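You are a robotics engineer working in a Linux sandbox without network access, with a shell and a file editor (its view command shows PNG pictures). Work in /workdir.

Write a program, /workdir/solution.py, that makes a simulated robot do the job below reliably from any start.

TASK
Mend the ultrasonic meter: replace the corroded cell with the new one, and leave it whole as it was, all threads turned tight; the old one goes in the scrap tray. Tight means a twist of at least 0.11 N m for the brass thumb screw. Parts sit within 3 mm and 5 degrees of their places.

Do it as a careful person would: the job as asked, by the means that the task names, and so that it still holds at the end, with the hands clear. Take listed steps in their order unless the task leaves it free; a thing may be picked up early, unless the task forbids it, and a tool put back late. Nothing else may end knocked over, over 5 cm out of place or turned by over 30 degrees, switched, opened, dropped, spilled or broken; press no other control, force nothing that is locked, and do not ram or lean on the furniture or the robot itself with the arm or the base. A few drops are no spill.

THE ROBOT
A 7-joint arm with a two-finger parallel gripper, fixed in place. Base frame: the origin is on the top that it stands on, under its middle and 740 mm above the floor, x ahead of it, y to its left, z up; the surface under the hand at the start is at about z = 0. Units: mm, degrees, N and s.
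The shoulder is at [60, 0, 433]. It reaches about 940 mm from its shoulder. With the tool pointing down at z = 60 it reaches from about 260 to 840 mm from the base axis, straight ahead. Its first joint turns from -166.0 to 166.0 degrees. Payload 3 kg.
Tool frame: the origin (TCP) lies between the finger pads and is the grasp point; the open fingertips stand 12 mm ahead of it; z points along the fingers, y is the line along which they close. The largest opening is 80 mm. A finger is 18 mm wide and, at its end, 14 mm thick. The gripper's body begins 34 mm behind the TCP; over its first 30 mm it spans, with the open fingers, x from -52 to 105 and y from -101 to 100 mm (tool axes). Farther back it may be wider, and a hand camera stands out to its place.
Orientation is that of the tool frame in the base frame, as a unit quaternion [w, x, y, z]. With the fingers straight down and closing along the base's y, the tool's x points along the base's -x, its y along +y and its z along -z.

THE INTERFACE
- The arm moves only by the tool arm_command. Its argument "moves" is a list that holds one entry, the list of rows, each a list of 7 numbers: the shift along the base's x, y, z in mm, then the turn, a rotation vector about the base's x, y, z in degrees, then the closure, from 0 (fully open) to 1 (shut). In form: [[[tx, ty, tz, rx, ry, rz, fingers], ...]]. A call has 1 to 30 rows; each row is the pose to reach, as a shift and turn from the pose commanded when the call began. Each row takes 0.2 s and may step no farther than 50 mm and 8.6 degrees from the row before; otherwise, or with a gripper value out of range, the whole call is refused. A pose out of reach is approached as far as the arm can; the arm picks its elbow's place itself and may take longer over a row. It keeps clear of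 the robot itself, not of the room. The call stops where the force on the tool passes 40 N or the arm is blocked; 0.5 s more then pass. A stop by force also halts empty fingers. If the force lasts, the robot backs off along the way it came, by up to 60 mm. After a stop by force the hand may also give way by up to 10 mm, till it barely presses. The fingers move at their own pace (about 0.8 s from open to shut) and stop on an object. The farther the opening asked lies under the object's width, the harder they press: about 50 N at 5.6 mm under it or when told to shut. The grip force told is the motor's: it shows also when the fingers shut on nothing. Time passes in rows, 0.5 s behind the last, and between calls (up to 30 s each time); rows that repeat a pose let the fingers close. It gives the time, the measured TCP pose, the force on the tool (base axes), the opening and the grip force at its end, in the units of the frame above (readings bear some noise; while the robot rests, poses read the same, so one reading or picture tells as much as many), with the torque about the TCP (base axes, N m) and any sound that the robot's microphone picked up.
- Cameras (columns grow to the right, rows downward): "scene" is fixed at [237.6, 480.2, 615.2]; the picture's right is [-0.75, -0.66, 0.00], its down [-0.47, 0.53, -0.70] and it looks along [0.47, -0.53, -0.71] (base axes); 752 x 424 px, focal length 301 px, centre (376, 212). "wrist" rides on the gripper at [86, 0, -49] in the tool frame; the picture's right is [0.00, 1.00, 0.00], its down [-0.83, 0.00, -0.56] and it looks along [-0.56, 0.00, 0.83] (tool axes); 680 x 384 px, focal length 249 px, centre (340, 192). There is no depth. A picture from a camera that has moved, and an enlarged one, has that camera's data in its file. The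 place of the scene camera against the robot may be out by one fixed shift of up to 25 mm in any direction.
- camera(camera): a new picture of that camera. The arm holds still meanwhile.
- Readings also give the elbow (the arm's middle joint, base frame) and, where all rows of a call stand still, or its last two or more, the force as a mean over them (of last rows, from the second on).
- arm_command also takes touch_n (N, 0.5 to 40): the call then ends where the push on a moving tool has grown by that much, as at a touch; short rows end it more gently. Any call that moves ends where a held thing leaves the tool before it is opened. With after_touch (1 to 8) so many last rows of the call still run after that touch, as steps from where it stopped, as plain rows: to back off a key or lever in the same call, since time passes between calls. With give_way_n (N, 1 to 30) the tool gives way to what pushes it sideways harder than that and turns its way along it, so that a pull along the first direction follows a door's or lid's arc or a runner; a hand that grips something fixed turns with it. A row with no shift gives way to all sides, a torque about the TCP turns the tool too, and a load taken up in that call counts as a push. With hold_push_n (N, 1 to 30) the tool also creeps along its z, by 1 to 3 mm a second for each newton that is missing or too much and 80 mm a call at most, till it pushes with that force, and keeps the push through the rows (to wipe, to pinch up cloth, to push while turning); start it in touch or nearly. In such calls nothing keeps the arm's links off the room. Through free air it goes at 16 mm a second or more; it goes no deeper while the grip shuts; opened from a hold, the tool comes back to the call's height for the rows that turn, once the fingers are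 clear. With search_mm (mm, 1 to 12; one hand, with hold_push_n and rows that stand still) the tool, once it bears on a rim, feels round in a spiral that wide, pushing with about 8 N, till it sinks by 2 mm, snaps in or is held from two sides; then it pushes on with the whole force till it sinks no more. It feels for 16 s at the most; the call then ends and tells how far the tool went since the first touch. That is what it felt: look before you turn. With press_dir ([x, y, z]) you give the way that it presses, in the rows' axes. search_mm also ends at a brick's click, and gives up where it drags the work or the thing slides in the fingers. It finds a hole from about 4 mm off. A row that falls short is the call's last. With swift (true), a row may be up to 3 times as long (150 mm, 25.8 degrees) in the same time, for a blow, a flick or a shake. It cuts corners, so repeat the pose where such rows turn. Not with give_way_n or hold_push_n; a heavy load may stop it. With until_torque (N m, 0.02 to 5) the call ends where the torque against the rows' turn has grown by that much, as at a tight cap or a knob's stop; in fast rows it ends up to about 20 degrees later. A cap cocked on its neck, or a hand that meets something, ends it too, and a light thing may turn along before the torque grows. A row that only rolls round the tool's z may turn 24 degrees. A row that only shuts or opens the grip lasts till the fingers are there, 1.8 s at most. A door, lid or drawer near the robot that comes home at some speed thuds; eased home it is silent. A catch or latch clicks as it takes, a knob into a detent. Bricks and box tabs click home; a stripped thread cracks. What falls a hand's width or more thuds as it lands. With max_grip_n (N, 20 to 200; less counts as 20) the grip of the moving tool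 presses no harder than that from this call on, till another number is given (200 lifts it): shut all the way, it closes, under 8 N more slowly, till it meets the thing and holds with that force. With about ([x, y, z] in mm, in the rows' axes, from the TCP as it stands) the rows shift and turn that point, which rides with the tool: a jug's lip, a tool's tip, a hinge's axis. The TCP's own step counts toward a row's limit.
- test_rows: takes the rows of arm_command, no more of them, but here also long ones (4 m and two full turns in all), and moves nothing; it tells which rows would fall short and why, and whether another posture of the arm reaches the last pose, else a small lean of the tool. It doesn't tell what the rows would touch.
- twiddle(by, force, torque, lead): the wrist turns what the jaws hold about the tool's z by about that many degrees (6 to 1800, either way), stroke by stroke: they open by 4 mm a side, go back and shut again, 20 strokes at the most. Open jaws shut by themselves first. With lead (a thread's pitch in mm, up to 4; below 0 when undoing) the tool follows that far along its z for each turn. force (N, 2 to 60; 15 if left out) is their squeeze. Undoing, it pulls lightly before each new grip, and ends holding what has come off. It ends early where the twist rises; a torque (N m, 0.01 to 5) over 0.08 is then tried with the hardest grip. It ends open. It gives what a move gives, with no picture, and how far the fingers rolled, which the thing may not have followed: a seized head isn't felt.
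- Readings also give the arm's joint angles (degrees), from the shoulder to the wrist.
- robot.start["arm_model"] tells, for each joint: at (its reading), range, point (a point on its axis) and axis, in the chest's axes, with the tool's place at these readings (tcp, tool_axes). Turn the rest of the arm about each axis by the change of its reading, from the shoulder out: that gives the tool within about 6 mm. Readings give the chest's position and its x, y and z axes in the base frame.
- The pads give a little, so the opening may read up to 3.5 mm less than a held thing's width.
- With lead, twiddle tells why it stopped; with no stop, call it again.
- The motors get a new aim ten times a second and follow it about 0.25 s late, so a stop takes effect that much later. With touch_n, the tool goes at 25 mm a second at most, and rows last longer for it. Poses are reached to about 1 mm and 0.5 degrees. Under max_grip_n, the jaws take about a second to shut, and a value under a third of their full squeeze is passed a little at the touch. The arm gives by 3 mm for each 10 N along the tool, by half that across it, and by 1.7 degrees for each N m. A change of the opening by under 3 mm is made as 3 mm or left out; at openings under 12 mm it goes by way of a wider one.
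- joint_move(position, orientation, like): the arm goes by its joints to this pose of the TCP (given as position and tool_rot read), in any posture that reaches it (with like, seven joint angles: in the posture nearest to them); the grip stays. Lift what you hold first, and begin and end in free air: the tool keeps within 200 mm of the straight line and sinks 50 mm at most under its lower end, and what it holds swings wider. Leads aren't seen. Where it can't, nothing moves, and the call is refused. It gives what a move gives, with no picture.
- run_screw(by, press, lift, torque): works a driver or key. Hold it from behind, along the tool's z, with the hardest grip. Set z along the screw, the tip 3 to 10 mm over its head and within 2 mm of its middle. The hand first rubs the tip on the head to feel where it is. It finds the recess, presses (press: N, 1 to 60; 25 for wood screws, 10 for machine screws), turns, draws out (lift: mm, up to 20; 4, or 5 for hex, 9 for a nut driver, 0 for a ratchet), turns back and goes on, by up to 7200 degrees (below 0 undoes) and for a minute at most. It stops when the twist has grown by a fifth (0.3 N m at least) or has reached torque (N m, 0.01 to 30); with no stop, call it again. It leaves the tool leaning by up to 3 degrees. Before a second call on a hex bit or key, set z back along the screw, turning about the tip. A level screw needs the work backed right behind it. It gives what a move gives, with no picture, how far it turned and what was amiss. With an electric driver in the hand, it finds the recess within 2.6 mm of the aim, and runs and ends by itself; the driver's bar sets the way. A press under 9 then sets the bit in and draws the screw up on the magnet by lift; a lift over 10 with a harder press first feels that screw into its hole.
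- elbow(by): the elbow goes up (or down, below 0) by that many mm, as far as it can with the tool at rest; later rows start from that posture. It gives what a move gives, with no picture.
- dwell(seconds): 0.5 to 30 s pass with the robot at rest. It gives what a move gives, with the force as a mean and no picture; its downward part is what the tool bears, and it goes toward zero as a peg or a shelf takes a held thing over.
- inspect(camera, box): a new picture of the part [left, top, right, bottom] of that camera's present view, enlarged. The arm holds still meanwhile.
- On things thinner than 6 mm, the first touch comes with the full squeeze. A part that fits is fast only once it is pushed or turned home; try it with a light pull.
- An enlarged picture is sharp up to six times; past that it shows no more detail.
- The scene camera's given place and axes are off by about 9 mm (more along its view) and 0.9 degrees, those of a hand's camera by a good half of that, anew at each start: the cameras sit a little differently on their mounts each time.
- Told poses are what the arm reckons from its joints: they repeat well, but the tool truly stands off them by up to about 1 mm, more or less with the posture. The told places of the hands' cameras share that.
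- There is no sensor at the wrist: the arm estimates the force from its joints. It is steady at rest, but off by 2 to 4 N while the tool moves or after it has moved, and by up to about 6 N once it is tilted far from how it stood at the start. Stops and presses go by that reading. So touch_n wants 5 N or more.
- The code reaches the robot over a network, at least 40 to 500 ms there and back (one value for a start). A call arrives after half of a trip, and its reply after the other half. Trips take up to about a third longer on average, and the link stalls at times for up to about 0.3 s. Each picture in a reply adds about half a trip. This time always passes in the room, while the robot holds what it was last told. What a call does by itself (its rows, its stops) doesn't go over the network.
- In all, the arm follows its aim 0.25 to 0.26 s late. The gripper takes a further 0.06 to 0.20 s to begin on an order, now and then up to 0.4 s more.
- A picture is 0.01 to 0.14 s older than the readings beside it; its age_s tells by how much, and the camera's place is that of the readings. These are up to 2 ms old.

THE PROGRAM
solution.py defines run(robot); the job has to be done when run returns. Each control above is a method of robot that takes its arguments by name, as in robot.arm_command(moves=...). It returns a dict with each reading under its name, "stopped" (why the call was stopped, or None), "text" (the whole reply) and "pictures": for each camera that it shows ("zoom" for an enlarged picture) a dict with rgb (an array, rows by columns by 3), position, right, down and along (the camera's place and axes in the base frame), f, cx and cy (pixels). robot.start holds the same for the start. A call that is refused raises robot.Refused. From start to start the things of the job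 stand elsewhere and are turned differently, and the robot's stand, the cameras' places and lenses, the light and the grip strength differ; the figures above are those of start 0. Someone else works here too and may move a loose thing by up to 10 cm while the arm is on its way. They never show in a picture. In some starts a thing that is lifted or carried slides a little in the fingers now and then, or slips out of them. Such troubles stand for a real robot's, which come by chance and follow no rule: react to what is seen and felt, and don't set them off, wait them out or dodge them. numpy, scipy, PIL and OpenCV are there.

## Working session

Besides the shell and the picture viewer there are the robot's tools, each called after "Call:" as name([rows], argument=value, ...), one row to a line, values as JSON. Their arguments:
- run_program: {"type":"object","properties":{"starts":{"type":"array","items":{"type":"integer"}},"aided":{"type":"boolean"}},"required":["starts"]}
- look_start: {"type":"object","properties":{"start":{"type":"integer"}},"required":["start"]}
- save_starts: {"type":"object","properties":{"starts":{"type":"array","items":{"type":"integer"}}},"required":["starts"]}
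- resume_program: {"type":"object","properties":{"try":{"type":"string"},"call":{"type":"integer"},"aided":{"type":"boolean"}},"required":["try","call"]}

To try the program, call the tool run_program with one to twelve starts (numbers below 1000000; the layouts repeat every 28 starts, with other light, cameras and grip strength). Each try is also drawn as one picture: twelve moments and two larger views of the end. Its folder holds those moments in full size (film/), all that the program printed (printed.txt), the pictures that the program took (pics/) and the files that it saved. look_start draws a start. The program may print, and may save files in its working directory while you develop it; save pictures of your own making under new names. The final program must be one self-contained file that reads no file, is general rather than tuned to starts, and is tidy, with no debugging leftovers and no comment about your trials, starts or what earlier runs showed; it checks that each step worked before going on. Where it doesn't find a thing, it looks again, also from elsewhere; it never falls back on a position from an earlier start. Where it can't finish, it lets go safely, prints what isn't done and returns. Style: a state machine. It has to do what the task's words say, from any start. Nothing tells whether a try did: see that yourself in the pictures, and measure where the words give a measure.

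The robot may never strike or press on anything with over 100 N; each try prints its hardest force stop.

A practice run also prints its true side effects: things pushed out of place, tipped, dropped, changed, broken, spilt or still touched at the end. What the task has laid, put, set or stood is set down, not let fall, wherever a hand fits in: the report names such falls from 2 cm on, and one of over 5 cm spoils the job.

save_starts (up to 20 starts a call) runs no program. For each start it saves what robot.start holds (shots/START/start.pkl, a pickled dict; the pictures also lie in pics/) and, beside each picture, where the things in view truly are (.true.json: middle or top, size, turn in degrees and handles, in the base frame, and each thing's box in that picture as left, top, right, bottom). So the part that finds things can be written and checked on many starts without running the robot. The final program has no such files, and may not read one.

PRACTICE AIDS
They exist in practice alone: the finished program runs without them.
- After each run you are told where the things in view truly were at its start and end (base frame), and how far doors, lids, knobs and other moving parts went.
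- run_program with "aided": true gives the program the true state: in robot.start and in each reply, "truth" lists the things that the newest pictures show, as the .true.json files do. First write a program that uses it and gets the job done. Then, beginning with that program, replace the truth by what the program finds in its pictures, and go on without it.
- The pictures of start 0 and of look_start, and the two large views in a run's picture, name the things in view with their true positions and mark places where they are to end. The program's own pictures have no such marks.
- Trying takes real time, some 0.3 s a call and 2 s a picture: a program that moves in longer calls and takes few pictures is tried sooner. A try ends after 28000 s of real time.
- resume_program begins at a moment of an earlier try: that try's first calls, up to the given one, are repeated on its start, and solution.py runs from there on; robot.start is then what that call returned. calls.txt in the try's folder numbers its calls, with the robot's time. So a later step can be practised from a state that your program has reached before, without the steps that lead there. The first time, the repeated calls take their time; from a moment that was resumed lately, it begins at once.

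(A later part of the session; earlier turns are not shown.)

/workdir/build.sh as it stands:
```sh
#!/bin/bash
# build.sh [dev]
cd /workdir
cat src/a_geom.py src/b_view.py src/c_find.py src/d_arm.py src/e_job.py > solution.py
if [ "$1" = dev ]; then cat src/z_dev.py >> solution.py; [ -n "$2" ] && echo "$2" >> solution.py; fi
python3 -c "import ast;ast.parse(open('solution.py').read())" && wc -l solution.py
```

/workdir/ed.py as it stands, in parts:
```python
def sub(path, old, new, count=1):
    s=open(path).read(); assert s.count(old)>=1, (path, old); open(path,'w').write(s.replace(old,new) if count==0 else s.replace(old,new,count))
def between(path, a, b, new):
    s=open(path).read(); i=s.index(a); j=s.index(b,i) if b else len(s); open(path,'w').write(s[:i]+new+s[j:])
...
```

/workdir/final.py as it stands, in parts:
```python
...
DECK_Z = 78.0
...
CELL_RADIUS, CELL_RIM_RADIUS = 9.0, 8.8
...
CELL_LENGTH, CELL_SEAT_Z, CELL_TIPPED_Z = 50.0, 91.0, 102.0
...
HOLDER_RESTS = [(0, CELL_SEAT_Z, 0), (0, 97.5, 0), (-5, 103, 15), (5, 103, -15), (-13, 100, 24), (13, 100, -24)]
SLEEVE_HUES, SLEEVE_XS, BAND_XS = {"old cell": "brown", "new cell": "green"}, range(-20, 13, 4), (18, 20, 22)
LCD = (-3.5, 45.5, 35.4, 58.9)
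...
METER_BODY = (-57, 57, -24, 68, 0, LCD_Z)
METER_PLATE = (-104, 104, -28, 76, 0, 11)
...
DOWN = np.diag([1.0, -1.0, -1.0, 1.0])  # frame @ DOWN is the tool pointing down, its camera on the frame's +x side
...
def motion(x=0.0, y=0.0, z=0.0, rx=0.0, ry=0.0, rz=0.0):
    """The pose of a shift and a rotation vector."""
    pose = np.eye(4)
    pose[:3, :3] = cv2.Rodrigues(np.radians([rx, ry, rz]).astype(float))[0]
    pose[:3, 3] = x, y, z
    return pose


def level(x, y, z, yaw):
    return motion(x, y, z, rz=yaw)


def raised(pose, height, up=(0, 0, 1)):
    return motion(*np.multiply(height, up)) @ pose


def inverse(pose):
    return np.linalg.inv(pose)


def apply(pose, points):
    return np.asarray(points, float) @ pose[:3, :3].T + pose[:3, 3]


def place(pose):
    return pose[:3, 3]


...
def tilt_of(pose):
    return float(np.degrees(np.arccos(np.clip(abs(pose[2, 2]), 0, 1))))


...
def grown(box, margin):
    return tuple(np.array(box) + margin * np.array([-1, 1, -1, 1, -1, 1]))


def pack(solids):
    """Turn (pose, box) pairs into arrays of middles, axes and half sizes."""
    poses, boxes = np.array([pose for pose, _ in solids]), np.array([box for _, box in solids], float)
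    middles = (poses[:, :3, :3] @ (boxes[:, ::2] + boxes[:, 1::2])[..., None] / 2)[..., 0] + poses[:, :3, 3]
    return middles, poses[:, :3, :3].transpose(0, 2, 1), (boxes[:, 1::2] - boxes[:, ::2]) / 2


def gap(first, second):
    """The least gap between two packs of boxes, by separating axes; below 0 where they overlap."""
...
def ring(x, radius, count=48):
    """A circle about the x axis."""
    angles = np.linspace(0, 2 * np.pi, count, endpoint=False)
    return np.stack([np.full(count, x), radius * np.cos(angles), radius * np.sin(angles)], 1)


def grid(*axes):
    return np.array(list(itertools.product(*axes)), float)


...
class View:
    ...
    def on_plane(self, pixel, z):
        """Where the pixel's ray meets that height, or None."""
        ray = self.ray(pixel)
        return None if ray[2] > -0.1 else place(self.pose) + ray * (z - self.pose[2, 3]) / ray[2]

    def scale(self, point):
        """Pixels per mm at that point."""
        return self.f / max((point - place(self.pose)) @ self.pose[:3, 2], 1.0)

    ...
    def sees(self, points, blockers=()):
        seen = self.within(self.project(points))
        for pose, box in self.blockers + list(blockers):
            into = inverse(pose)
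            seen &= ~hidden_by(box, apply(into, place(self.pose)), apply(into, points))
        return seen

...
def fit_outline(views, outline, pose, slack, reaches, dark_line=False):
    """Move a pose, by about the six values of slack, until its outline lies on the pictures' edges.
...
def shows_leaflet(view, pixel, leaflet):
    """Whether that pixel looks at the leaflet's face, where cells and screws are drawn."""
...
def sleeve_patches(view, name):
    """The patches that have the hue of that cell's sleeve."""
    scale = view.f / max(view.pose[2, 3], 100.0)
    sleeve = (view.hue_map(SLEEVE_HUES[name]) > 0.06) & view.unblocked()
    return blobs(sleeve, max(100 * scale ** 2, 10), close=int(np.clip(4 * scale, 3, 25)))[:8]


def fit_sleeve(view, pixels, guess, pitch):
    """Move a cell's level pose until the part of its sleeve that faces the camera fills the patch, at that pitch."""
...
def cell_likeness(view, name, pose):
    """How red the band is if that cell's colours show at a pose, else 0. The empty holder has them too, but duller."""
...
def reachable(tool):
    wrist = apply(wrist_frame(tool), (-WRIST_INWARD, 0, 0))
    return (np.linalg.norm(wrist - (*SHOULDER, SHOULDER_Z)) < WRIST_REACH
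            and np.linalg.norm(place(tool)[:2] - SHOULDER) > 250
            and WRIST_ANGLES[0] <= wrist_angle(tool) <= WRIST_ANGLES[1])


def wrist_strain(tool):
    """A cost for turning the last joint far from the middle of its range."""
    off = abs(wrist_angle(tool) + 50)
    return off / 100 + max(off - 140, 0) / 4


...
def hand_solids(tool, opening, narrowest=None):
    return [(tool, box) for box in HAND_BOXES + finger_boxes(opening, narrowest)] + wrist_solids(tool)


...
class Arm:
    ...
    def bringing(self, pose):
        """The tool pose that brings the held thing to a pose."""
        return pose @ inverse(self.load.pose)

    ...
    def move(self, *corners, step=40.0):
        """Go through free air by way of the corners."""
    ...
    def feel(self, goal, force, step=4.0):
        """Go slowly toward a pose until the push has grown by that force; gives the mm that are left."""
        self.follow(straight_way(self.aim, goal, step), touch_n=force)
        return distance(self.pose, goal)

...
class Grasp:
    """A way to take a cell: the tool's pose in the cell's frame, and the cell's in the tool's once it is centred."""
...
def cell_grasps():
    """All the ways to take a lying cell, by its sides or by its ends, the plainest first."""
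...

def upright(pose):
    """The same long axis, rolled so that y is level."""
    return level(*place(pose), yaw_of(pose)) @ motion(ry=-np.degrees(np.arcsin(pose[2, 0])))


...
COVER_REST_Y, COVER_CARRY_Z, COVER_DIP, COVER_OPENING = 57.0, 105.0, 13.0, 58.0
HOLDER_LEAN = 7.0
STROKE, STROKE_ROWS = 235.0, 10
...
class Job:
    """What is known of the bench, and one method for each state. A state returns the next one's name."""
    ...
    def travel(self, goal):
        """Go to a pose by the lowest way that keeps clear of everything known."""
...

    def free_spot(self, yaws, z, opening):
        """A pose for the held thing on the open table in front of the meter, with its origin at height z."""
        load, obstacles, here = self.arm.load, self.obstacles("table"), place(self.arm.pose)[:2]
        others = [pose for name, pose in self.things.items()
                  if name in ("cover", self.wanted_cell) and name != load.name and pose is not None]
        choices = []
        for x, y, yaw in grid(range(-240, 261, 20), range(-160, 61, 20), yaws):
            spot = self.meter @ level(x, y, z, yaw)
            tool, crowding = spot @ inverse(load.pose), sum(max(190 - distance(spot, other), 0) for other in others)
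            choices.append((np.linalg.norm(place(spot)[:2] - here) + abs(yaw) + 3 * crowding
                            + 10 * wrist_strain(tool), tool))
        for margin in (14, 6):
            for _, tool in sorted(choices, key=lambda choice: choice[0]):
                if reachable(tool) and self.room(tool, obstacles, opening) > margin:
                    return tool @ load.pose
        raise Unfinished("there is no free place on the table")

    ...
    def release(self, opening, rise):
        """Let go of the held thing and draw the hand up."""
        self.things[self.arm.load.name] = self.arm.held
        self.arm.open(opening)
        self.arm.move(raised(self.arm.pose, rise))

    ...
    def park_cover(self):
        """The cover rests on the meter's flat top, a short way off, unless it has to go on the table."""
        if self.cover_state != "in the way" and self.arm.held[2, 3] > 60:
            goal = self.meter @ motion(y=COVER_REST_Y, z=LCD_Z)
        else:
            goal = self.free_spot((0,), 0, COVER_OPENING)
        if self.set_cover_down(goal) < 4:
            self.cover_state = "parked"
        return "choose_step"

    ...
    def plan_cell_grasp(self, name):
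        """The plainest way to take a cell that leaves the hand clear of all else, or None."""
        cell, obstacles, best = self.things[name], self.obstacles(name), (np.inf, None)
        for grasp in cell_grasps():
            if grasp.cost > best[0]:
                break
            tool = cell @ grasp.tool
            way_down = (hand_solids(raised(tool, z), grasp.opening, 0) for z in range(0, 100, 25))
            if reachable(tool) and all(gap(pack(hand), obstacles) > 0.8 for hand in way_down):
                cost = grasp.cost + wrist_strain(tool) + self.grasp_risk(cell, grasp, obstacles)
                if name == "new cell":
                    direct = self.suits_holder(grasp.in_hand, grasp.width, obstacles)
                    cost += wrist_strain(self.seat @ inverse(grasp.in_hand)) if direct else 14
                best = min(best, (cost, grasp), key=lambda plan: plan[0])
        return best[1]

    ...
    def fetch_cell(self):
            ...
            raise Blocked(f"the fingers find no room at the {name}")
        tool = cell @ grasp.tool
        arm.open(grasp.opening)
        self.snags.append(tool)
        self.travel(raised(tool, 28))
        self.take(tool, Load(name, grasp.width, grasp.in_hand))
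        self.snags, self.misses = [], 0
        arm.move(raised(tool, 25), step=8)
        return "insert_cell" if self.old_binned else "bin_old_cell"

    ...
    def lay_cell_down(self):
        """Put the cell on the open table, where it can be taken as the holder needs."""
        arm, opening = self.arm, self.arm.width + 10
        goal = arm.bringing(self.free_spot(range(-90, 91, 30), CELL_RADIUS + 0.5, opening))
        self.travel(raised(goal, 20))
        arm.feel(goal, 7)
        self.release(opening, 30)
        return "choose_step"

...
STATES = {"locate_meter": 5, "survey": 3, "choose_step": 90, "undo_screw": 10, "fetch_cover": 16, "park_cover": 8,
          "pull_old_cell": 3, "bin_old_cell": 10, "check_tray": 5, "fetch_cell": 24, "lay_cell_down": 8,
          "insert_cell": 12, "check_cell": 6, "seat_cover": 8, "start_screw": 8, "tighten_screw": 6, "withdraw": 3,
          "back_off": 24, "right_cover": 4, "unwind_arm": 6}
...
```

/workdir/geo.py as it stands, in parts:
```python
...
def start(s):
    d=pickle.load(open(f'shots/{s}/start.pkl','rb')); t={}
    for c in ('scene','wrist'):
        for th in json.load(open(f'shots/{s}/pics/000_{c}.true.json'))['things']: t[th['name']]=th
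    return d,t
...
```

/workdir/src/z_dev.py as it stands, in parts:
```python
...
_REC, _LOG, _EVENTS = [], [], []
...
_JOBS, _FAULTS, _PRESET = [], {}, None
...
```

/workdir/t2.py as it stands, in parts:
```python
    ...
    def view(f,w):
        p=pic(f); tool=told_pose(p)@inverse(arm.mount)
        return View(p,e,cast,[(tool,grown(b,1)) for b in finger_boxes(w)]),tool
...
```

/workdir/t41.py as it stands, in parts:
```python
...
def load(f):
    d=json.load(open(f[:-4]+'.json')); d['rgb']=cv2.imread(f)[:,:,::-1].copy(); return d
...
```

```bash
cd /workdir && sed -n 300,445p src/e_job.py; cat ed.py; cat t9.py
```

```text
            if share > 0.7:
                sightings.append((view, pose))
        if len(sightings) < 3:
            raise Blocked("the display was not made out")
        arm.mount_error, meter = calibrate(sightings, self.meter)
        self.set_meter(meter)

    # ------------------------------------------------------------ the thumb screws

    def screw_pose(self, end, out, wrist):
        """The tool on the head of a screw that stands out by that many mm."""
        return tool_at(apply(self.meter, (end * SCREW_X, 0, DECK_Z + COVER_HEIGHT + 14 + out)), wrist)

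    def reach_screw(self, end, out, wrist):
        goal = self.screw_pose(end, out, wrist)
        self.arm.open(30)
        self.travel(raised(goal, 28))
        if self.arm.feel(goal, 9) > 3:
            raise Blocked("the fingers met something at a screw")

    def stroke(self, way, grip):
        """Grip the head, turn it (1 undoes, -1 tightens) along its thread, let go and roll back."""
        rise, opened = way * THREAD_PITCH * STROKE / 360, 1 - 28 / 80
        shares = np.arange(1, STROKE_ROWS + 1) / STROKE_ROWS
        turn = [[0, 0, rise * share, 0, 0, way * STROKE * share, 1.0] for share in shares]
        back = [[0, 0, rise, 0, 0, way * STROKE * (1 - share), opened] for share in (0, *shares, 1)]
        self.arm.shut(grip)
        if not self.arm.holds(2 * HEAD_RADIUS):
            raise Blocked("the fingers did not close on a screw's head")
        stopped = self.arm.rows(turn + turn[-1:] + back)
        if stopped:
            raise Blocked(stopped)

    def screw_is_held(self):
        """Try the screw between the fingers with a light pull."""
        arm = self.arm
        arm.shut(200)
        start = arm.aim
        held = arm.feel(raised(start, 3.5), 8, step=1.2) > 1.8
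        arm.open(28)
        arm.move(start)
        return held

    def leave_screw(self, end, state):
        self.screws[end] = state
        self.arm.move(raised(self.arm.pose, 28))
        return "choose_step"

    def undo_screw(self):
        end = next(end for end, state in self.screws.items() if state != "loose")
        fresh = self.screws[end] == "tight"
        self.reach_screw(end, 0 if fresh else THREAD_PITCH * THREAD_ANGLE / 360, 70)
        self.screws[end] = "started"
        for _ in range(int(THREAD_ANGLE / STROKE) if fresh else 0):
            self.stroke(1, 200)
        for _ in range(12):
            self.stroke(1, 200)
            if not self.screw_is_held():
                return self.leave_screw(end, "loose")
        raise Blocked("a screw does not come off its thread")

    def start_screw(self):
        end = next(end for end, state in self.screws.items() if state == "loose")
        self.reach_screw(end, THREAD_PITCH * THREAD_ANGLE / 360, -165)
        self.stroke(-1, 20)
        for _ in range(3):
            self.stroke(-1, 20)
            if self.screw_is_held():
                return self.leave_screw(end, "started")
        self.cover_state = "astray"
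        raise Blocked("a screw does not take its thread")

    def tighten_screw(self):
        arm = self.arm
        end = next(end for end, state in reversed(self.screws.items()) if state == "started")
        strokes = int(THREAD_ANGLE / STROKE) - 2
        self.reach_screw(end, THREAD_PITCH * strokes * STROKE / 360, -165)
        for _ in range(strokes):
            self.stroke(-1, 20)
        for torque in TIGHT_TORQUES:
            arm.move(self.screw_pose(end, 0.3, -100))
            words = arm.twiddle(by=720, force=15, torque=torque, lead=THREAD_PITCH)
            if "rose to the torque" in words:
                arm.shut(200)
                arm.follow([arm.aim @ motion(rz=turn) for turn in range(4, FINAL_NIP + 1, 4)])
                arm.open(30)
                return self.leave_screw(end, "tight")
        raise Blocked("a screw does not come tight")

    # ------------------------------------------------------------ the cover

    def measure_cover(self):
        """Look closely at the lying cover; gives whether it was made out."""
        guess = self.things["cover"]
        cover = fit_cover(self.close_look(guess, COVER_BOX, 10), guess, (5, 4, 4, 4, 5, 4))
        if cover is not None:
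            self.things["cover"] = cover
        return cover is not None

    def plan_cover_grasp(self):
        """The plainest tool pose on the cover that leaves the hand clear of all else."""
        cover, obstacles = self.things["cover"], self.obstacles("cover")
        for lean, along, height in grid((0, -7, 7, -14, 14, -21, 21), (0, -15, 15), (23, 27, 31)):
            tool = from_above(cover @ motion(along), height) @ motion(rx=lean)
            if reachable(tool) and gap(pack(hand_solids(tool, COVER_OPENING, COVER_WIDTH)), obstacles) > 1.5:
                return tool
        raise Blocked("the fingers find no room at the cover")

    def fetch_cover(self):
        arm, last = self.arm, self.things["cover"]
        arm.open(COVER_OPENING)
        if self.cover_state != "on":
            self.search("cover", lambda view: find_cover(view, last))
        if self.cover_state != "in the way":
            self.cover_state = "astray"
        if tilt_of(self.things["cover"]) > 42:
            return "right_cover"
        self.travel(raised(self.plan_cover_grasp(), 45, self.things["cover"][:3, 2]))
        if not self.measure_cover():
            return "fetch_cover"
        cover, grasp = self.things["cover"], self.plan_cover_grasp()
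        in_hand = inverse(grasp) @ cover
        self.travel(raised(grasp, 20, cover[:3, 2]))
        self.take(grasp, Load("cover", COVER_WIDTH, in_hand))
        if arm.feel(raised(arm.pose, 12), 14, step=2.5) > 4 and misfit(COVER_BOX, cover, self.cover_home) < 3:
            arm.move(grasp)
            self.release(COVER_OPENING, 30)
            self.cover_state, self.screws = "on", dict.fromkeys(self.screws, "started")
            return "choose_step"
        arm.move(raised(grasp, max(COVER_CARRY_Z - cover[2, 3], 12) if cover[2, 3] > 60 else 22), step=8)
        return "seat_cover" if self.new_seated and tilt_of(in_hand) < 3 else "park_cover"

    def right_cover(self):
        """Tip a cover that has fallen over back onto its rim, with one fingertip against its top."""
        arm, cover = self.arm, self.things["cover"]
        corners, back = apply(cover, corners_of(COVER_BOX)), unit(cover[:3, 2] * (1, 1, 0))
        middle = corners.mean(0)
        tool = from_above(level(*middle[:2], corners[:, 2].max(), yaw_of(cover)), FINGERTIP - 11)
        tool = raised(tool, ((corners - middle) @ back).max() + 5 - COVER_OPENING / 2, back)
        self.travel(raised(tool, 25))
        if arm.feel(tool, 9) < 4:
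            arm.feel(raised(tool, -68, back), 10)
        return "back_off"

    def measure_held_cover(self):
        guess = self.arm.held
def sub(path, old, new, count=1):
    s=open(path).read(); assert s.count(old)>=1, (path, old); open(path,'w').write(s.replace(old,new) if count==0 else s.replace(old,new,count))
def between(path, a, b, new):
    s=open(path).read(); i=s.index(a); j=s.index(b,i) if b else len(s); open(path,'w').write(s[:i]+new+s[j:])
G,V,F,A,J,Z=('src/%s.py'%n for n in ('a_geom','b_view','c_find','d_arm','e_job','z_dev'))
from t2 import *
import os
old={}
exec(''.join(open(f'bak/src_1020/{n}.py').read() for n in ('a_geom','b_view','c_find')),old)
runs=[d for d in sorted(glob.glob('runs/*')) if os.path.exists(d+'/rec.pkl') and d.split('/')[1][:3] in sys.argv[1].split(',')]
tot=Counter()
for d in runs:
    try: r=load_run(d)
    except Exception as e: print(d,e); continue
    k_=0
    for x in r['rec']:
        if x['state'] not in ('survey','fetch_cell','check_tray','check_cell','bin_old_cell') or x['truth'] is None: continue
        if x['state']=='survey' and x['kind']=='inspect': continue
        k_+=1
        if k_>20: break
        v=view_of(r,x)
        for name,key in (('new cell','new cell'),('old cell','corroded')):
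            if name=='old cell' and x['state']=='bin_old_cell': continue
            t=true_of(x,key); out=[]
            for f in (old['find_cell'],find_cell):
                t0=time.time(); c=f(v,name,r['meter'],r['leaflet']); dt=time.time()-t0
                if c is None: out.append('miss' if t else 'none')
                elif t is None: out.append('FALSE'+fmt(c))
                else:
                    e=place(c)-t['centre']; ea=wrap(yaw_of(c)-t['yaw'])
                    out.append('ok' if np.linalg.norm(e)<4 and abs(ea)<8 else 'off%s %.0f'%(np.round(e),ea))
            tot[(name,x['state'],out[0][:3],out[1][:3])]+=1
            if out[1][:3]!=out[0][:3] and out[1] not in ('ok','none'): print(x['file'],x['state'],name,out,'%.1fs'%dt)
for k in sorted(tot): print(k,tot[k])
```

```bash
cd /workdir && sed -n 200,310p src/c_find.py; cat t2.py; ls runs/115_start1/pics | tail -22 | tr '\n' ' '; tail -30 runs/115_start19/calls.txt | tr '\n' ';'
```

```text
    return pose if miss < 6 else None


def cell_outline(view, pose):
    """The cell's two long sides, the rims of its ends and the edge of its red band, as far as they show."""
    eye = apply(inverse(pose), place(view.pose))
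    toward, spread = np.arctan2(eye[2], eye[1]), np.arccos(min(CELL_RADIUS / np.hypot(*eye[1:]), 1.0))
    points, tangents = [], []
    for angle, x in itertools.product((toward - spread, toward + spread), np.linspace(-22, 21, 14)):
        points.append((x, CELL_RADIUS * np.cos(angle), CELL_RADIUS * np.sin(angle)))
        tangents.append((1.0, 0.0, 0.0))
    for x, radius, far_side in ((CELL_BACK, CELL_RIM_RADIUS, eye[0] < CELL_BACK), (CELL_BAND, CELL_RADIUS, False),
                                (CELL_FRONT, CELL_RIM_RADIUS, eye[0] > CELL_FRONT)):
        for angle in toward + np.pi * far_side + np.linspace(-1.1, 1.1, 11):
            points.append((x, radius * np.cos(angle), radius * np.sin(angle)))
            tangents.append((0.0, -np.sin(angle), np.cos(angle)))
    seen = view.sees(apply(pose, points))
    return np.array(points)[seen], np.array(tangents)[seen]


def sleeve_patches(view, name):
    """The patches that have the hue of that cell's sleeve."""
    scale = view.f / max(view.pose[2, 3], 100.0)
    sleeve = (view.hue_map(SLEEVE_HUES[name]) > 0.06) & view.unblocked()
    return blobs(sleeve, max(100 * scale ** 2, 10), close=int(np.clip(4 * scale, 3, 25)))[:8]


def fit_sleeve(view, pixels, guess, pitch):
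    """Move a cell's level pose until the part of its sleeve that faces the camera fills the patch, at that pitch."""
    tip = motion(ry=pitch)
    eye, band = apply(inverse(guess @ tip), place(view.pose)), ring(CELL_BAND, CELL_RADIUS)
    sleeve = apply(tip, np.vstack([ring(CELL_BACK, CELL_RADIUS), band[band[:, 1:] @ eye[1:] > 0]]))
    pose, miss = fit_hulls([(view, sleeve, pixels)], guess, (20, 20, 0.3, .01, 0.3, 40))
    return pose @ tip, miss


def pixels_on_cell(view, pose, xs):
    """A row of pixels across the side of a cell that faces the camera, for each of those places along its axis."""
    _, y, z = apply(inverse(pose), place(view.pose))
    x, angle = grid(xs, np.arctan2(z, y) + np.linspace(-0.7, 0.7, 9)).T
    points = np.stack([x, CELL_RADIUS * np.cos(angle), CELL_RADIUS * np.sin(angle)], 1)
    return view.project(apply(pose, points)).reshape(len(xs), -1, 2)


def cell_likeness(view, name, pose):
    """How red the band is if that cell's colours show at a pose, else 0. The empty holder has them too, but duller."""
    band, sleeve = pixels_on_cell(view, pose, BAND_XS), pixels_on_cell(view, pose, SLEEVE_XS)
    red = np.percentile(view.sample(view.hue_map("red"), band), 70)
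    tint = np.percentile(view.sample(view.hue_map(SLEEVE_HUES[name]), sleeve), 70)
    band_light, sleeve_light = (view.sample(view.colour, pixels).max(-1) + 1 for pixels in (band, sleeve))
    dull = tint < 0.15 and np.percentile(sleeve_light / np.median(band_light, 0), 20) < 0.52
    return red if red > 0.1 and tint > 0.05 and not (dull and pose[2, 3] > DECK_Z) else 0


def resting_places(view, pixel, meter, tipped):
    """Where a cell seen at that pixel may lie: on the meter's top and, if level, on its plate or else the table."""
    def above(box, z):
        point = view.on_plane(pixel, z)
        x, y, _ = apply(inverse(meter), point)
        return [point] if box[0] < x < box[1] and box[2] < y < box[3] else []

    on_table = view.on_plane(pixel, CELL_RADIUS + 2)
    if on_table is None:
        return []
    if tipped:
        return above(grown(METER_BODY, 12), CELL_TIPPED_Z)
    low = above(METER_PLATE, METER_PLATE[5] + CELL_RADIUS) or [on_table]
    return above(grown(METER_BODY, 12), CELL_SEAT_Z) + low * bool(view.sees(low[0], [(meter, METER_BODY)]))


def cell_guesses(view, name, meter, leaflet, tipped):
    """Rough poses for that cell: in or on the holder, and wherever a patch has the hue and shape of its sleeve."""
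    guesses = [meter @ motion(x, 0, z, ry=pitch) @ motion(rz=turn)
               for x, z, pitch in HOLDER_RESTS if bool(pitch) == tipped for turn in (0, 180)]
    for pixels in sleeve_patches(view, name):
        middle = (pixels.min(0) + pixels.max(0)) / 2
        for point in [] if shows_leaflet(view, middle, leaflet) else resting_places(view, middle, meter, tipped):
            if np.linalg.norm(point - place(meter)) < 520 and 120 < len(pixels) / view.scale(point) ** 2 < 1500:
                for pitch in (-54, -36, -18, 18, 36, 54) if tipped else (0,):
                    fits = [fit_sleeve(view, pixels, level(*point, yaw) @ motion(x=4), pitch)
                            for yaw in range(0, 360, 60)]
                    guesses += [pose for pose, miss in sorted(fits, key=lambda fit: fit[1])[:4] if miss < 4]
    return guesses


def find_cell(view, name, meter, leaflet, hints=()):
    """The pose of a cell that lies level, or else tipped on the meter, with x toward its red end; or None.

    The hints are further poses to try.
    """
    fits = []
    for tipped, slack, reaches, least_share in ((False, (4, 4, 1, .01, 2, 8), (3, 1.5, 1), 0.55),
                                                (True, (4, 4, 2, .01, 6, 8), (5, 3, 3, 1.5, 1), 0.78)):
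        for guess in [*cell_guesses(view, name, meter, leaflet, tipped), *hints]:
            if view.sees(place(guess)):
                pose, share = fit_outline([view], cell_outline, guess, slack, reaches)
                likeness = cell_likeness(view, name, pose)
                if share > least_share and likeness:
                    fits.append((share, likeness - 0.08 * tipped, pose))
        if any(share > 0.78 or pose[2, 3] < DECK_Z for share, _, pose in fits):
            break
    return max(fits, key=lambda fit: fit[0] + fit[1], default=(0, 0, None))[2]


def fit_held_cell(view, guess):
    """The pose of the cell in the fingers, or None."""
    starts = grid((0, -4, 4, -8, 8), (0, -4, 4, -8), (0, -7, 7))
    return fit_near(view, cell_outline, guess, starts, (10, 0.7, 5, .01, 12, 0.7), (2.5, 1, 0.6), 0.65)


def cover_outline(view, pose):
import time,pickle,json,glob,sys
exec(''.join(open(f'src/{n}.py').read() for n in ('a_geom','b_view','c_find','d_arm')))
def fmt(v):
    return 'None' if v is None else '(%.1f %.1f %.1f y%.1f p%.1f r%.1f)' % (*v[:3, 3], yaw_of(v), np.degrees(np.arcsin(v[2, 0])), np.degrees(np.arcsin(v[2, 1])))
def pic(f):
    p=json.load(open(f[:-4]+'.json')); p['rgb']=cv2.imread(f)[:,:,::-1].copy(); return p
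def draw(view,outline,pose,im=None,col=(0,0,255)):
    im=view.rgb[:,:,::-1].copy() if im is None else im
    if pose is not None:
        p,_=outline(view,pose)
        for u in view.project(apply(pose,p)): cv2.circle(im,(int(round(u[0]*8)),int(round(u[1]*8))),10,col,-1,cv2.LINE_AA,3)
    return im
def sheet(ims,cols,name):
    h=max(i.shape[0] for i in ims); w=max(i.shape[1] for i in ims)
    o=np.zeros((h*((len(ims)+cols-1)//cols),w*cols,3),np.uint8)
    for k,i in enumerate(ims): o[k//cols*h:k//cols*h+i.shape[0],k%cols*w:k%cols*w+i.shape[1]]=i
    cv2.imwrite(name,o)
def label(im,t): cv2.putText(im,t,(4,16),0,.55,(0,255,255),2); return im
if __name__=='__x__':
    e=np.array([2.78,-2.79,-6.75,-0.3,-0.29,-0.29]); meter=level(540.3,192.2,0,179.6)
    d=pickle.load(open('shots/0/start.pkl','rb'))
    class R: start=d
    arm=Arm(R); cast=colour_cast(d['pictures']['wrist']['rgb'])
    def view(f,w):
        p=pic(f); tool=told_pose(p)@inverse(arm.mount)
        return View(p,e,cast,[(tool,grown(b,1)) for b in finger_boxes(w)]),tool
    ims=[]
    for f,w in (('runs/011_start0/pics/142_zoom.png',30),('runs/011_start0/pics/168_wrist.png',56),('runs/008_start0/pics/077_zoom.png',60),('runs/011_start0/pics/172_wrist.png',26)):
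        v,tool=view(f,w); t=time.time(); c=find_cell(v,'green',meter,None)
        c2,sh=fit_outline([v],cell_outline,c,(3,3,2,.01,4,5),(2,1)) if c is not None else (None,0)
        print(f,fmt(c),fmt(c2),sh,time.time()-t); ims.append(draw(v,cell_outline,c2))
    for f,w in (('runs/011_start0/pics/142_zoom.png',30),('runs/008_start0/pics/072_wrist.png',60),('runs/008_start0/pics/075_zoom.png',60),('runs/011_start0/pics/168_wrist.png',56)):
        v,tool=view(f,w); t=time.time(); c=find_cover(v,meter); print(f,fmt(c),time.time()-t); ims.append(draw(v,cover_outline,c))
    for f in ('runs/011_start0/pics/148_zoom.png','runs/011_start0/pics/152_zoom.png','runs/011_start0/pics/164_zoom.png'):
        v,tool=view(f,44.4); t=time.time(); c=fit_held_cover(v,tool@DOWN@motion(z=-23)); print(f,fmt(tool),fmt(c),time.time()-t); ims.append(draw(v,cover_outline,c))
    v,tool=view('runs/009_start0/pics/096_zoom.png',16.6); c=fit_held_cell(v,'brass',tool@DOWN@motion(z=-3)); print(fmt(tool),fmt(c)); ims.append(draw(v,cell_outline,c))
    v,tool=view('runs/009_start0/pics/104_wrist.png',40); print(fmt(find_tray(v)))
    sheet(ims,3,'pics/t.png')
def load_run(d):
    r=pickle.load(open(d+'/rec.pkl','rb')); fs=sorted(f for f in glob.glob(d+'/pics/*.png') if not f.split('/')[-1].startswith('000'))
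    assert len(fs)==len(r['rec']),(len(fs),len(r['rec']))
    for f,x in zip(fs,r['rec']): x['file']=f
    return r
def tool_of(reading):
    w,x,y,z=reading['tool_rot']; p=np.eye(4); p[:3,:3]=Rotation.from_quat([x,y,z,w]).as_matrix(); p[:3,3]=reading['position']; return p
def view_of(r,x):
    p=dict(x['pic']); p['rgb']=cv2.imread(x['file'])[:,:,::-1].copy(); tool=tool_of(x['reading'])
    if x['cam']=='scene': return View(p)
    return View(p,r['mount'],r['cast'],[(tool,grown(b,1)) for b in finger_boxes(x['reading']['grip_width'])])
def true_of(x,name):
    for t in x['truth'] or []:
        if name in t['name'] and 'centre' in t: return t
def wire(view,pose,box,im,col=(0,255,0)):
    c=view.project(apply(pose,corners_of(box)))
    for i in range(8):
        for b in (1,2,4):
            if not i&b: cv2.line(im,tuple(int(round(v*8)) for v in c[i]),tuple(int(round(v*8)) for v in c[i|b]),col,1,cv2.LINE_AA,3)
    return im
166_wrist.json 166_wrist.png 168_wrist.json 168_wrist.png 171_wrist.json 171_wrist.png 174_wrist.json 174_wrist.png 176_wrist.json 176_wrist.png 179_wrist.json 179_wrist.png 181_wrist.json 181_wrist.png 183_wrist.json 183_wrist.png 185_wrist.json 185_wrist.png 188_wrist.json 188_wrist.png 190_wrist.json 190_wrist.png 71 181.9 s inspect;72 190.0 s arm_command;73 191.7 s arm_command;74 194.0 s arm_command;75 195.8 s arm_command;76 197.4 s arm_command;77 199.9 s arm_command;78 201.6 s arm_command;79 202.8 s elbow;80 203.9 s arm_command;81 205.6 s arm_command;82 206.6 s elbow;83 207.8 s arm_command;84 209.5 s arm_command;85 210.5 s elbow;86 211.7 s arm_command;87 213.3 s arm_command;88 214.3 s elbow;89 215.5 s arm_command;90 217.1 s arm_command;91 218.1 s elbow;92 219.5 s arm_command;93 221.2 s arm_command;94 222.1 s elbow;95 223.4 s arm_command;96 225.2 s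 arm_command;97 226.1 s elbow;98 227.4 s arm_command;99 229.1 s arm_command;100 230.1 s elbow;
```

View /workdir/runs/115_start19/film.png

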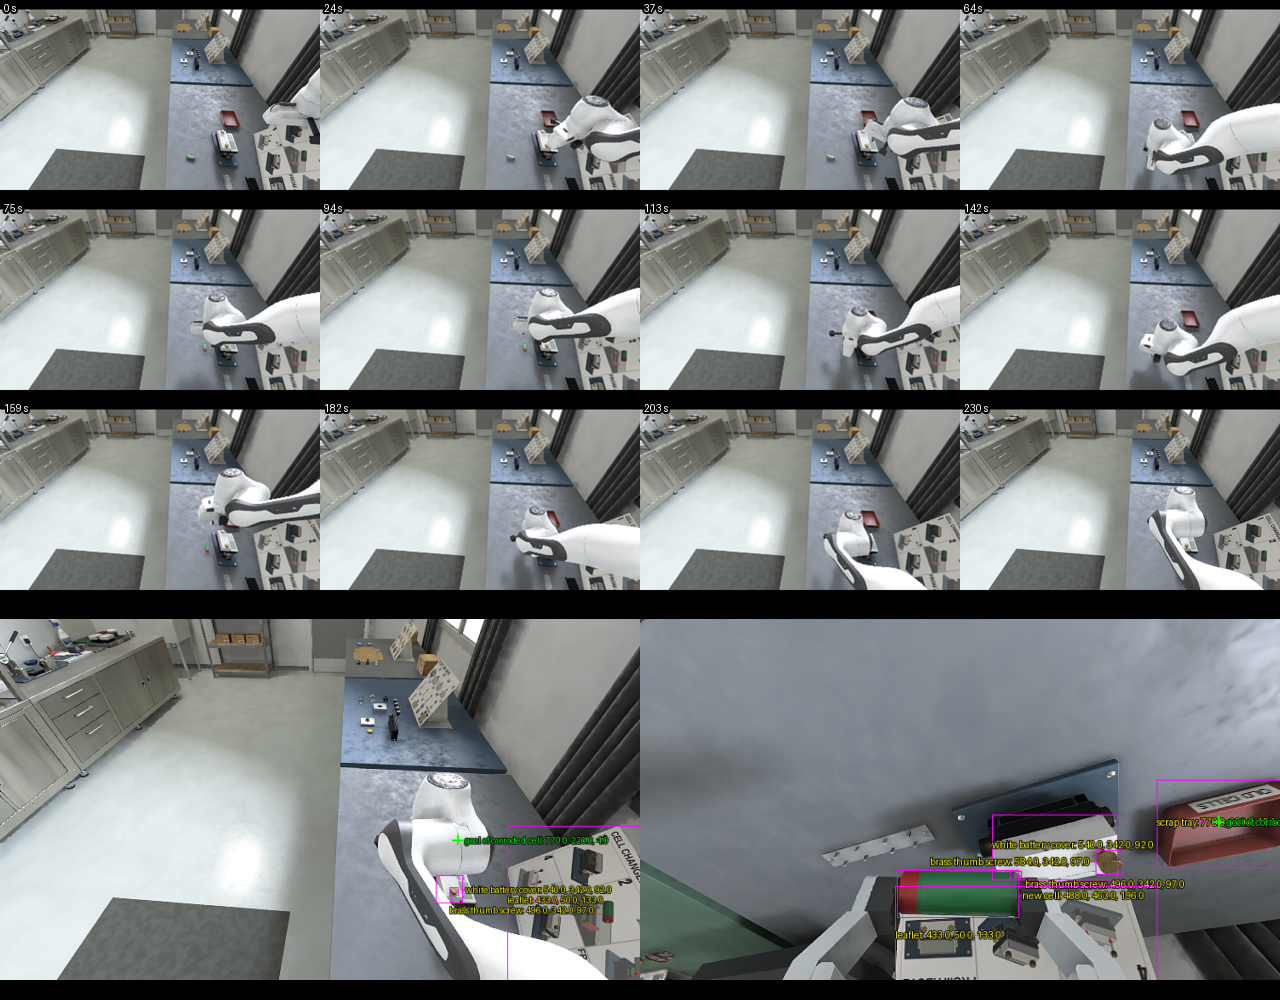

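```bash
cd /workdir && cat > solution.py <<'E'
def run(robot):
    print(robot.start['text'][:1200])
E
python3 - <<'E'
import cv2,numpy as np,glob
ims=[]
for s in (1,9,10):
    fs=sorted(f for f in glob.glob('runs/115_start%d/pics/*wrist.png'%s))[-15:]
    for f in fs[:4]:
        im=cv2.resize(cv2.imread(f),(408,230),interpolation=cv2.INTER_AREA); cv2.putText(im,f[14:],(4,16),0,.5,(0,255,255),1); ims.append(im)
cv2.imwrite('pics/t.png',np.vstack([np.hstack(ims[i:i+4]) for i in range(0,12,4)]))
E
```

```text
(no output)
```

Call:
resume_program(try="115_start19", call=77)

```text
start 19: the program ran to its end; ended at 200 s after 0 calls; force stops 0; side effects: sv cell is still touched; picture: runs/116_start19/film.png
truly, at the start (base frame, mm): white battery cover middle [540.0, 342.0, 92.0], turned 180.0 degrees; new cell middle [467.0, 517.0, 9.0], turned -103.0 degrees; brass thumb screw middle [584.0, 342.0, 97.0], turned -180.0 degrees; brass thumb screw middle [496.0, 342.0, 97.0], turned -180.0 degrees; scrap tray top [770.0, 220.0, 4.0], turned 0.0 degrees; leaflet middle [433.0, 50.0, 133.0], turned 166.0 degrees
truly, at the end (base frame, mm): white battery cover middle [540.0, 342.0, 92.0], turned 180.0 degrees; new cell middle [485.0, 468.0, 31.0], turned 161.0 degrees; brass thumb screw middle [584.0, 342.0, 97.0], turned -180.0 degrees; scrap tray top [770.0, 220.0, 4.0], turned 0.0 degrees; scrap tray middle [770.0, 220.0, 15.0], turned 180.0 degrees; leaflet middle [433.0, 50.0, 133.0], turned 166.0 degrees
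time: 199.9
position: [484.2, 467.4, 36.7]
tool_rot: [0.007, 0.814, 0.581, -0.019]
wrist_force: [-2.4, -2.2, 0.5]
wrist_torque: [0.19, -0.09, -0.1]
grip_width: 49.1
gripper_force: 47.6
joint angles: [105.4, 98.9, -73.9, 93.3, 98.4, 76.3, 118.9]
elbow: [53.9, 319.0, 362.1]
out of reach, approached as far as the arm can: row 7 (row 7: joint 2, 7 at its end (1 is at the shoulder); short by 10.0 mm and 3.0 degrees)
joints allow a turn about the tool's z of: [0.0, -320.0]
chest position: [-0.1, -0.1, 432.9]
chest axes: [[1.0, 0.0003, 0.0], [-0.0003, 1.0, 0.0], [0.0, 0.0, 1.0]]
```

View /workdir/pics/t.png

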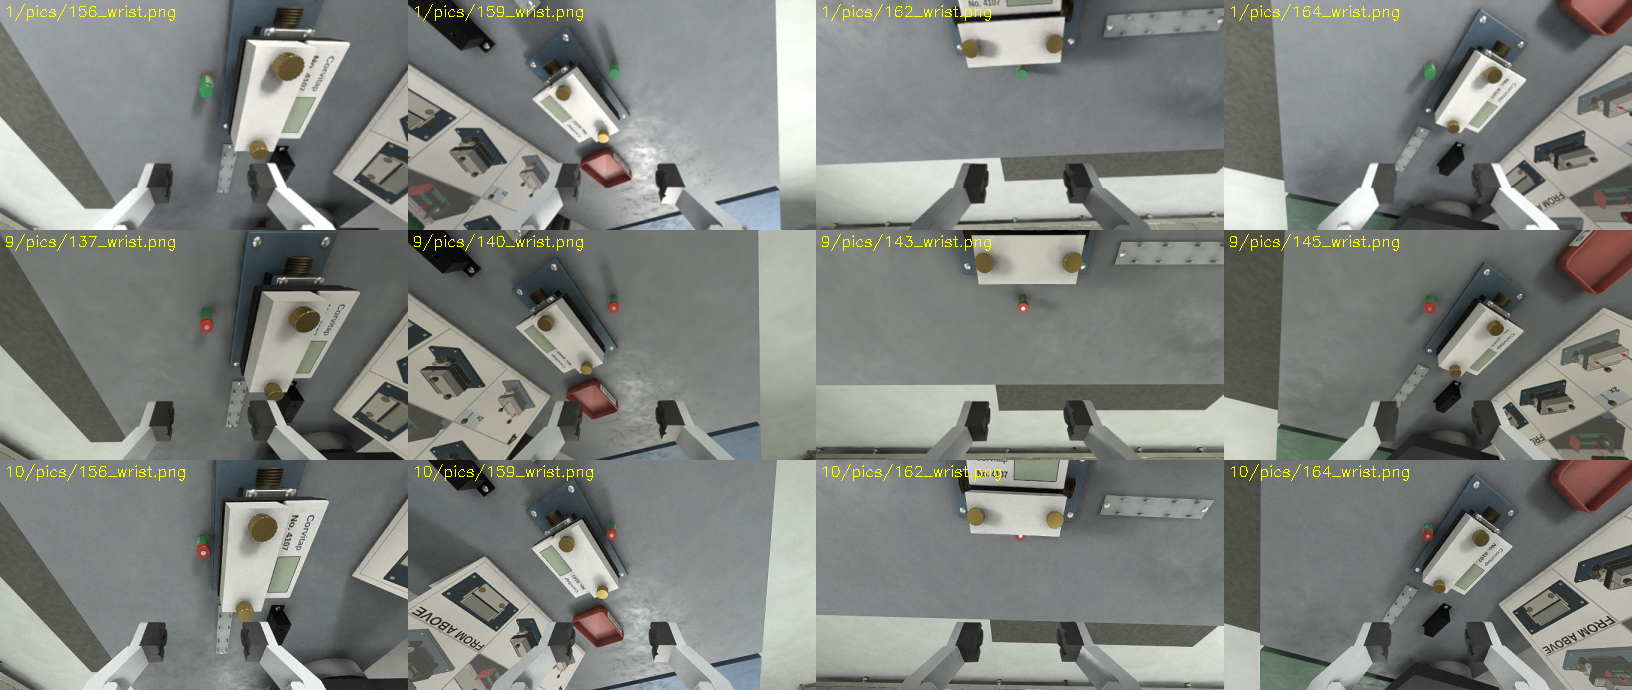

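```bash
cd /workdir && cp final.py solution.py && diff -r src bak/src_2200 && python3 - <<'E'
from ed import *
sub(G,'''SLEEVE_HUES,''','''LEVEL, TIPPED, ON_END = (0,), (-54, -36, -18, 18, 36, 54), (-90, 90)  # the pitches of a cell in each posture
SLEEVE_HUES,''')
between(F,'def resting_places','def fit_held_cell','''def stands(cell):
    return abs(cell[2, 0]) > 0.95


def resting_places(view, pixel, meter, posture):
    """Where a cell at that pixel may rest: on the meter's top and, unless tipped, on its plate or else the table."""
    def above(box, z):
        point = view.on_plane(pixel, z + rise)
        x, y, _ = apply(inverse(meter), point)
        return [point] if box[0] < x < box[1] and box[2] < y < box[3] else []

    rise = CELL_LENGTH / 2 - CELL_RADIUS - 1 if posture == ON_END else 0
    on_table = view.on_plane(pixel, CELL_RADIUS + 2 + rise)
    if on_table is None:
        return []
    if posture == TIPPED:
        return above(grown(METER_BODY, 12), CELL_TIPPED_Z)
    low = above(METER_PLATE, METER_PLATE[5] + CELL_RADIUS) or [on_table]
    return above(grown(METER_BODY, 12), CELL_SEAT_Z) + low * bool(view.sees(low[0], [(meter, METER_BODY)]))


def cell_guesses(view, name, meter, leaflet, posture):
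    """Rough poses for that cell: in or on the holder, and wherever a patch has the hue and shape of its sleeve."""
    guesses = [meter @ motion(x, 0, z, ry=pitch) @ motion(rz=turn)
               for x, z, pitch in HOLDER_RESTS if posture == (TIPPED if pitch else LEVEL) for turn in (0, 180)]
    for pixels in sleeve_patches(view, name):
        middle = (pixels.min(0) + pixels.max(0)) / 2
        for point in [] if shows_leaflet(view, middle, leaflet) else resting_places(view, middle, meter, posture):
            if np.linalg.norm(point - place(meter)) < 520 and 120 < len(pixels) / view.scale(point) ** 2 < 1500:
                for pitch in posture:
                    fits = [fit_sleeve(view, pixels, level(*point, yaw) @ motion(x=4), pitch)
                            for yaw in range(0, 360, 360 if posture == ON_END else 60)]
                    guesses += [pose for pose, miss in sorted(fits, key=lambda fit: fit[1])[:4] if miss < 4]
    return guesses


def find_cell(view, name, meter, leaflet, hints=()):
    """The pose of a cell that lies level, or else tipped on the meter or on end, with x toward its red end; or None.

    The hints are further poses to try.
    """
    fits = []
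    for posture, slack, reaches, least_share in ((LEVEL, (4, 4, 1, .01, 2, 8), (3, 1.5, 1), 0.55),
                                                 (TIPPED, (4, 4, 2, .01, 6, 8), (5, 3, 3, 1.5, 1), 0.78),
                                                 (ON_END, (2, 4, 4, .01, 1, 1), (3, 1.5, 1), 0.78)):
        for guess in [*cell_guesses(view, name, meter, leaflet, posture), *hints]:
            if view.sees(place(guess)):
                pose, share = fit_outline([view], cell_outline, guess, slack, reaches)
                likeness = cell_likeness(view, name, pose)
                if share > least_share and likeness:
                    fits.append((share, likeness - 0.08 * (posture != LEVEL), pose))
        if any(share > 0.78 or pose[2, 3] < DECK_Z for share, _, pose in fits):
            break
    return max(fits, key=lambda fit: fit[0] + fit[1], default=(0, 0, None))[2]


''')
sub(J,'''def upright(pose):''','''@cache
def standing_grasps():
    """The ways to take a cell that stands on end by its upper part, the plainest first."""
    grasps = []
    for tilt, pitch, roll in grid((0, 15, -15, 30, -30), ON_END, range(0, 360, 15)):
        tool = motion(ry=pitch) @ motion(z=17, rz=roll) @ motion(ry=tilt) @ DOWN
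        grasps.append(Grasp(abs(tilt) / 3, tool, 32, 2 * CELL_RADIUS, inverse(tool)))
    return grasps


def leant_over(in_hand):
    """How a cell that is held on end rests on its rim, leaning far enough to lie down when it is let go."""
    slant = np.degrees(np.arctan(in_hand[0, 0] / in_hand[2, 0]))
    cell = motion(ry=slant + (CELL_LEAN if slant < -5 else -CELL_LEAN)) @ DOWN @ in_hand
    cell[:3, 3] = 0, 0, CELL_LENGTH / 2 + 1
    return cell


def upright(pose):''')
sub(J,'HOLDER_LEAN = 7.0','HOLDER_LEAN, CELL_LEAN = 7.0, 36.0')
sub(J,'''    def free_spot(self, yaws, z, opening):
        """A pose for the held thing on the open table in front of the meter, with its origin at height z."""''',
'''    def free_spot(self, yaws, rest, opening):
        """A pose for the held thing on the open table in front of the meter; rest is its pose over such a spot."""''')
sub(J,'spot = self.meter @ level(x, y, z, yaw)','spot = self.meter @ level(x, y, 0, yaw) @ rest')
sub(J,'self.free_spot((0,), 0, COVER_OPENING)','self.free_spot((0,), np.eye(4), COVER_OPENING)')
sub(J,'for grasp in cell_grasps():','for grasp in standing_grasps() if stands(cell) else cell_grasps():')
sub(J,'''        return "insert_cell" if self.old_binned else "bin_old_cell"''','''        return "lay_cell_down" if stands(cell) else "insert_cell" if self.old_binned else "bin_old_cell"''')
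sub(J,'''        goal = arm.bringing(self.free_spot(range(-90, 91, 30), CELL_RADIUS + 0.5, opening))
''','''        if abs(arm.load.pose[2, 0]) > 0.75:
            goal = arm.bringing(self.free_spot(range(-180, 180, 30), leant_over(arm.load.pose), opening))
        else:
            goal = arm.bringing(self.free_spot(range(-90, 91, 30), motion(z=CELL_RADIUS + 0.5), opening))
''')
E
./build.sh && python3 - <<'E'
import solution as S, numpy as np
for g in S.standing_grasps()[::24]:
    r=S.leant_over(g.in_hand); t=r@S.inverse(g.in_hand)
    low=S.apply(r,np.vstack([S.ring(-25,9),S.ring(25,9)]))[:,2].min()
    print('cost %.0f'%g.cost,'axis',np.round(r[:3,0],2),'low %.1f'%low,'tool tilt %.0f'%S.tilt_of(t),'camera side z %.2f'%t[2,0],'room %.0f'%S.gap(S.pack(S.hand_solids(S.motion(500,0)@t,28)),S.pack([(np.eye(4),S.TABLE)])))
E
cat x_notight.py
```

```text
1813 solution.py
cost 0 axis [ 0.59  0.   -0.81] low 0.5 tool tilt 36 camera side z 0.59 room 25
cost 0 axis [-0.59  0.    0.81] low 0.5 tool tilt 36 camera side z 0.59 room 25
cost 5 axis [ 0.59  0.   -0.81] low 0.5 tool tilt 21 camera side z 0.36 room 25
cost 5 axis [-0.59  0.    0.81] low 0.5 tool tilt 21 camera side z 0.36 room 25
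cost 5 axis [-0.59  0.   -0.81] low 0.5 tool tilt 21 camera side z -0.36 room 25
cost 5 axis [0.59 0.   0.81] low 0.5 tool tilt 21 camera side z -0.36 room 25
cost 10 axis [ 0.59  0.   -0.81] low 0.5 tool tilt 6 camera side z 0.10 room 27
cost 10 axis [-0.59  0.    0.81] low 0.5 tool tilt 6 camera side z 0.10 room 27
cost 10 axis [-0.59  0.   -0.81] low 0.5 tool tilt 6 camera side z -0.10 room 27
cost 10 axis [0.59 0.   0.81] low 0.5 tool tilt 6 camera side z -0.10 room 27
Job.start_screw=lambda self: 'withdraw'
```

```bash
cd /workdir && cat > x_stand.py <<'E'
import random, os; _R = random.Random(os.urandom(8))
_PLAN = {'old cell': ['table'], 'new cell': ['near', 'table', _R.choice(['holder', 'near'])]}
for _k in STATES: STATES[_k] *= 2
_plain = cell_grasps
def _special():
    if not _PLAN[_JOBS[0].wanted_cell]: return _plain()
    gs = []
    for facing in (0, 180):
        t = motion(rz=facing) @ motion(17) @ motion(ry=22) @ motion(z=5) @ DOWN
        gs.append(Grasp(_R.random() * 4, t, 34, 18, inverse(t)))
    return sorted(gs, key=lambda g: g.cost) + [Grasp(g.cost + 60, g.tool, g.opening, g.width, g.in_hand) for g in _plain()]
cell_grasps = _special
def _stand(real):
    def state(self):
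        arm, name = self.arm, self.wanted_cell
        if not _PLAN[name]: return real(self)
        p = arm.load.pose
        if abs(abs(p[2, 0]) - np.sin(np.radians(22))) > 0.01: return 'lay_cell_down'
        face = motion(rz=180) if p[0, 0] < 0 else np.eye(4)
        kind, obstacles = _PLAN[name][0], self.obstacles('table')
        for k in range(400):
            x, y, z = {'table': (_R.uniform(-160, 130), _R.uniform(-130, -50), 0), 'near': (_R.uniform(-70, 70), _R.uniform(-50, -39), 0), 'holder': (_R.uniform(-6, 6), 0, 82)}[kind]
            goal = arm.bringing(self.meter @ level(x, y, z + 26.5, 90 + _R.uniform(-60, 60)) @ motion(ry=-82) @ face)
            if reachable(goal) and wrist_strain(goal) < 1.2 and gap(pack(hand_solids(goal, 34)), self.obstacles()) > 4: break
        else:
            _EVENTS.append('[no stand]'); _PLAN[name].pop(0); return 'lay_cell_down'
        self.travel(raised(goal, 30)); arm.feel(raised(goal, -5), 6, step=2); _PLAN[name].pop(0)
        self.release(34, 0.1); arm.move(arm.pose @ motion(z=-30)); arm.move(raised(arm.pose, 70))
        self.things[name] = self.meter @ motion(x + _R.uniform(-20, 20), y + _R.uniform(-20, 20), 125)
        _EVENTS.append('[stood %s %.0f %.0f]' % (kind, x, y))
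        return 'back_off'
    return state
Job.insert_cell = _stand(Job.insert_cell); Job.bin_old_cell = _stand(Job.bin_old_cell)
Job.fetch_cover = (lambda f: lambda self: 'withdraw' if self.new_seated else f(self))(Job.fetch_cover)
E
./build.sh dev "$(cat x_stand.py)"
```

```text
1957 solution.py
```

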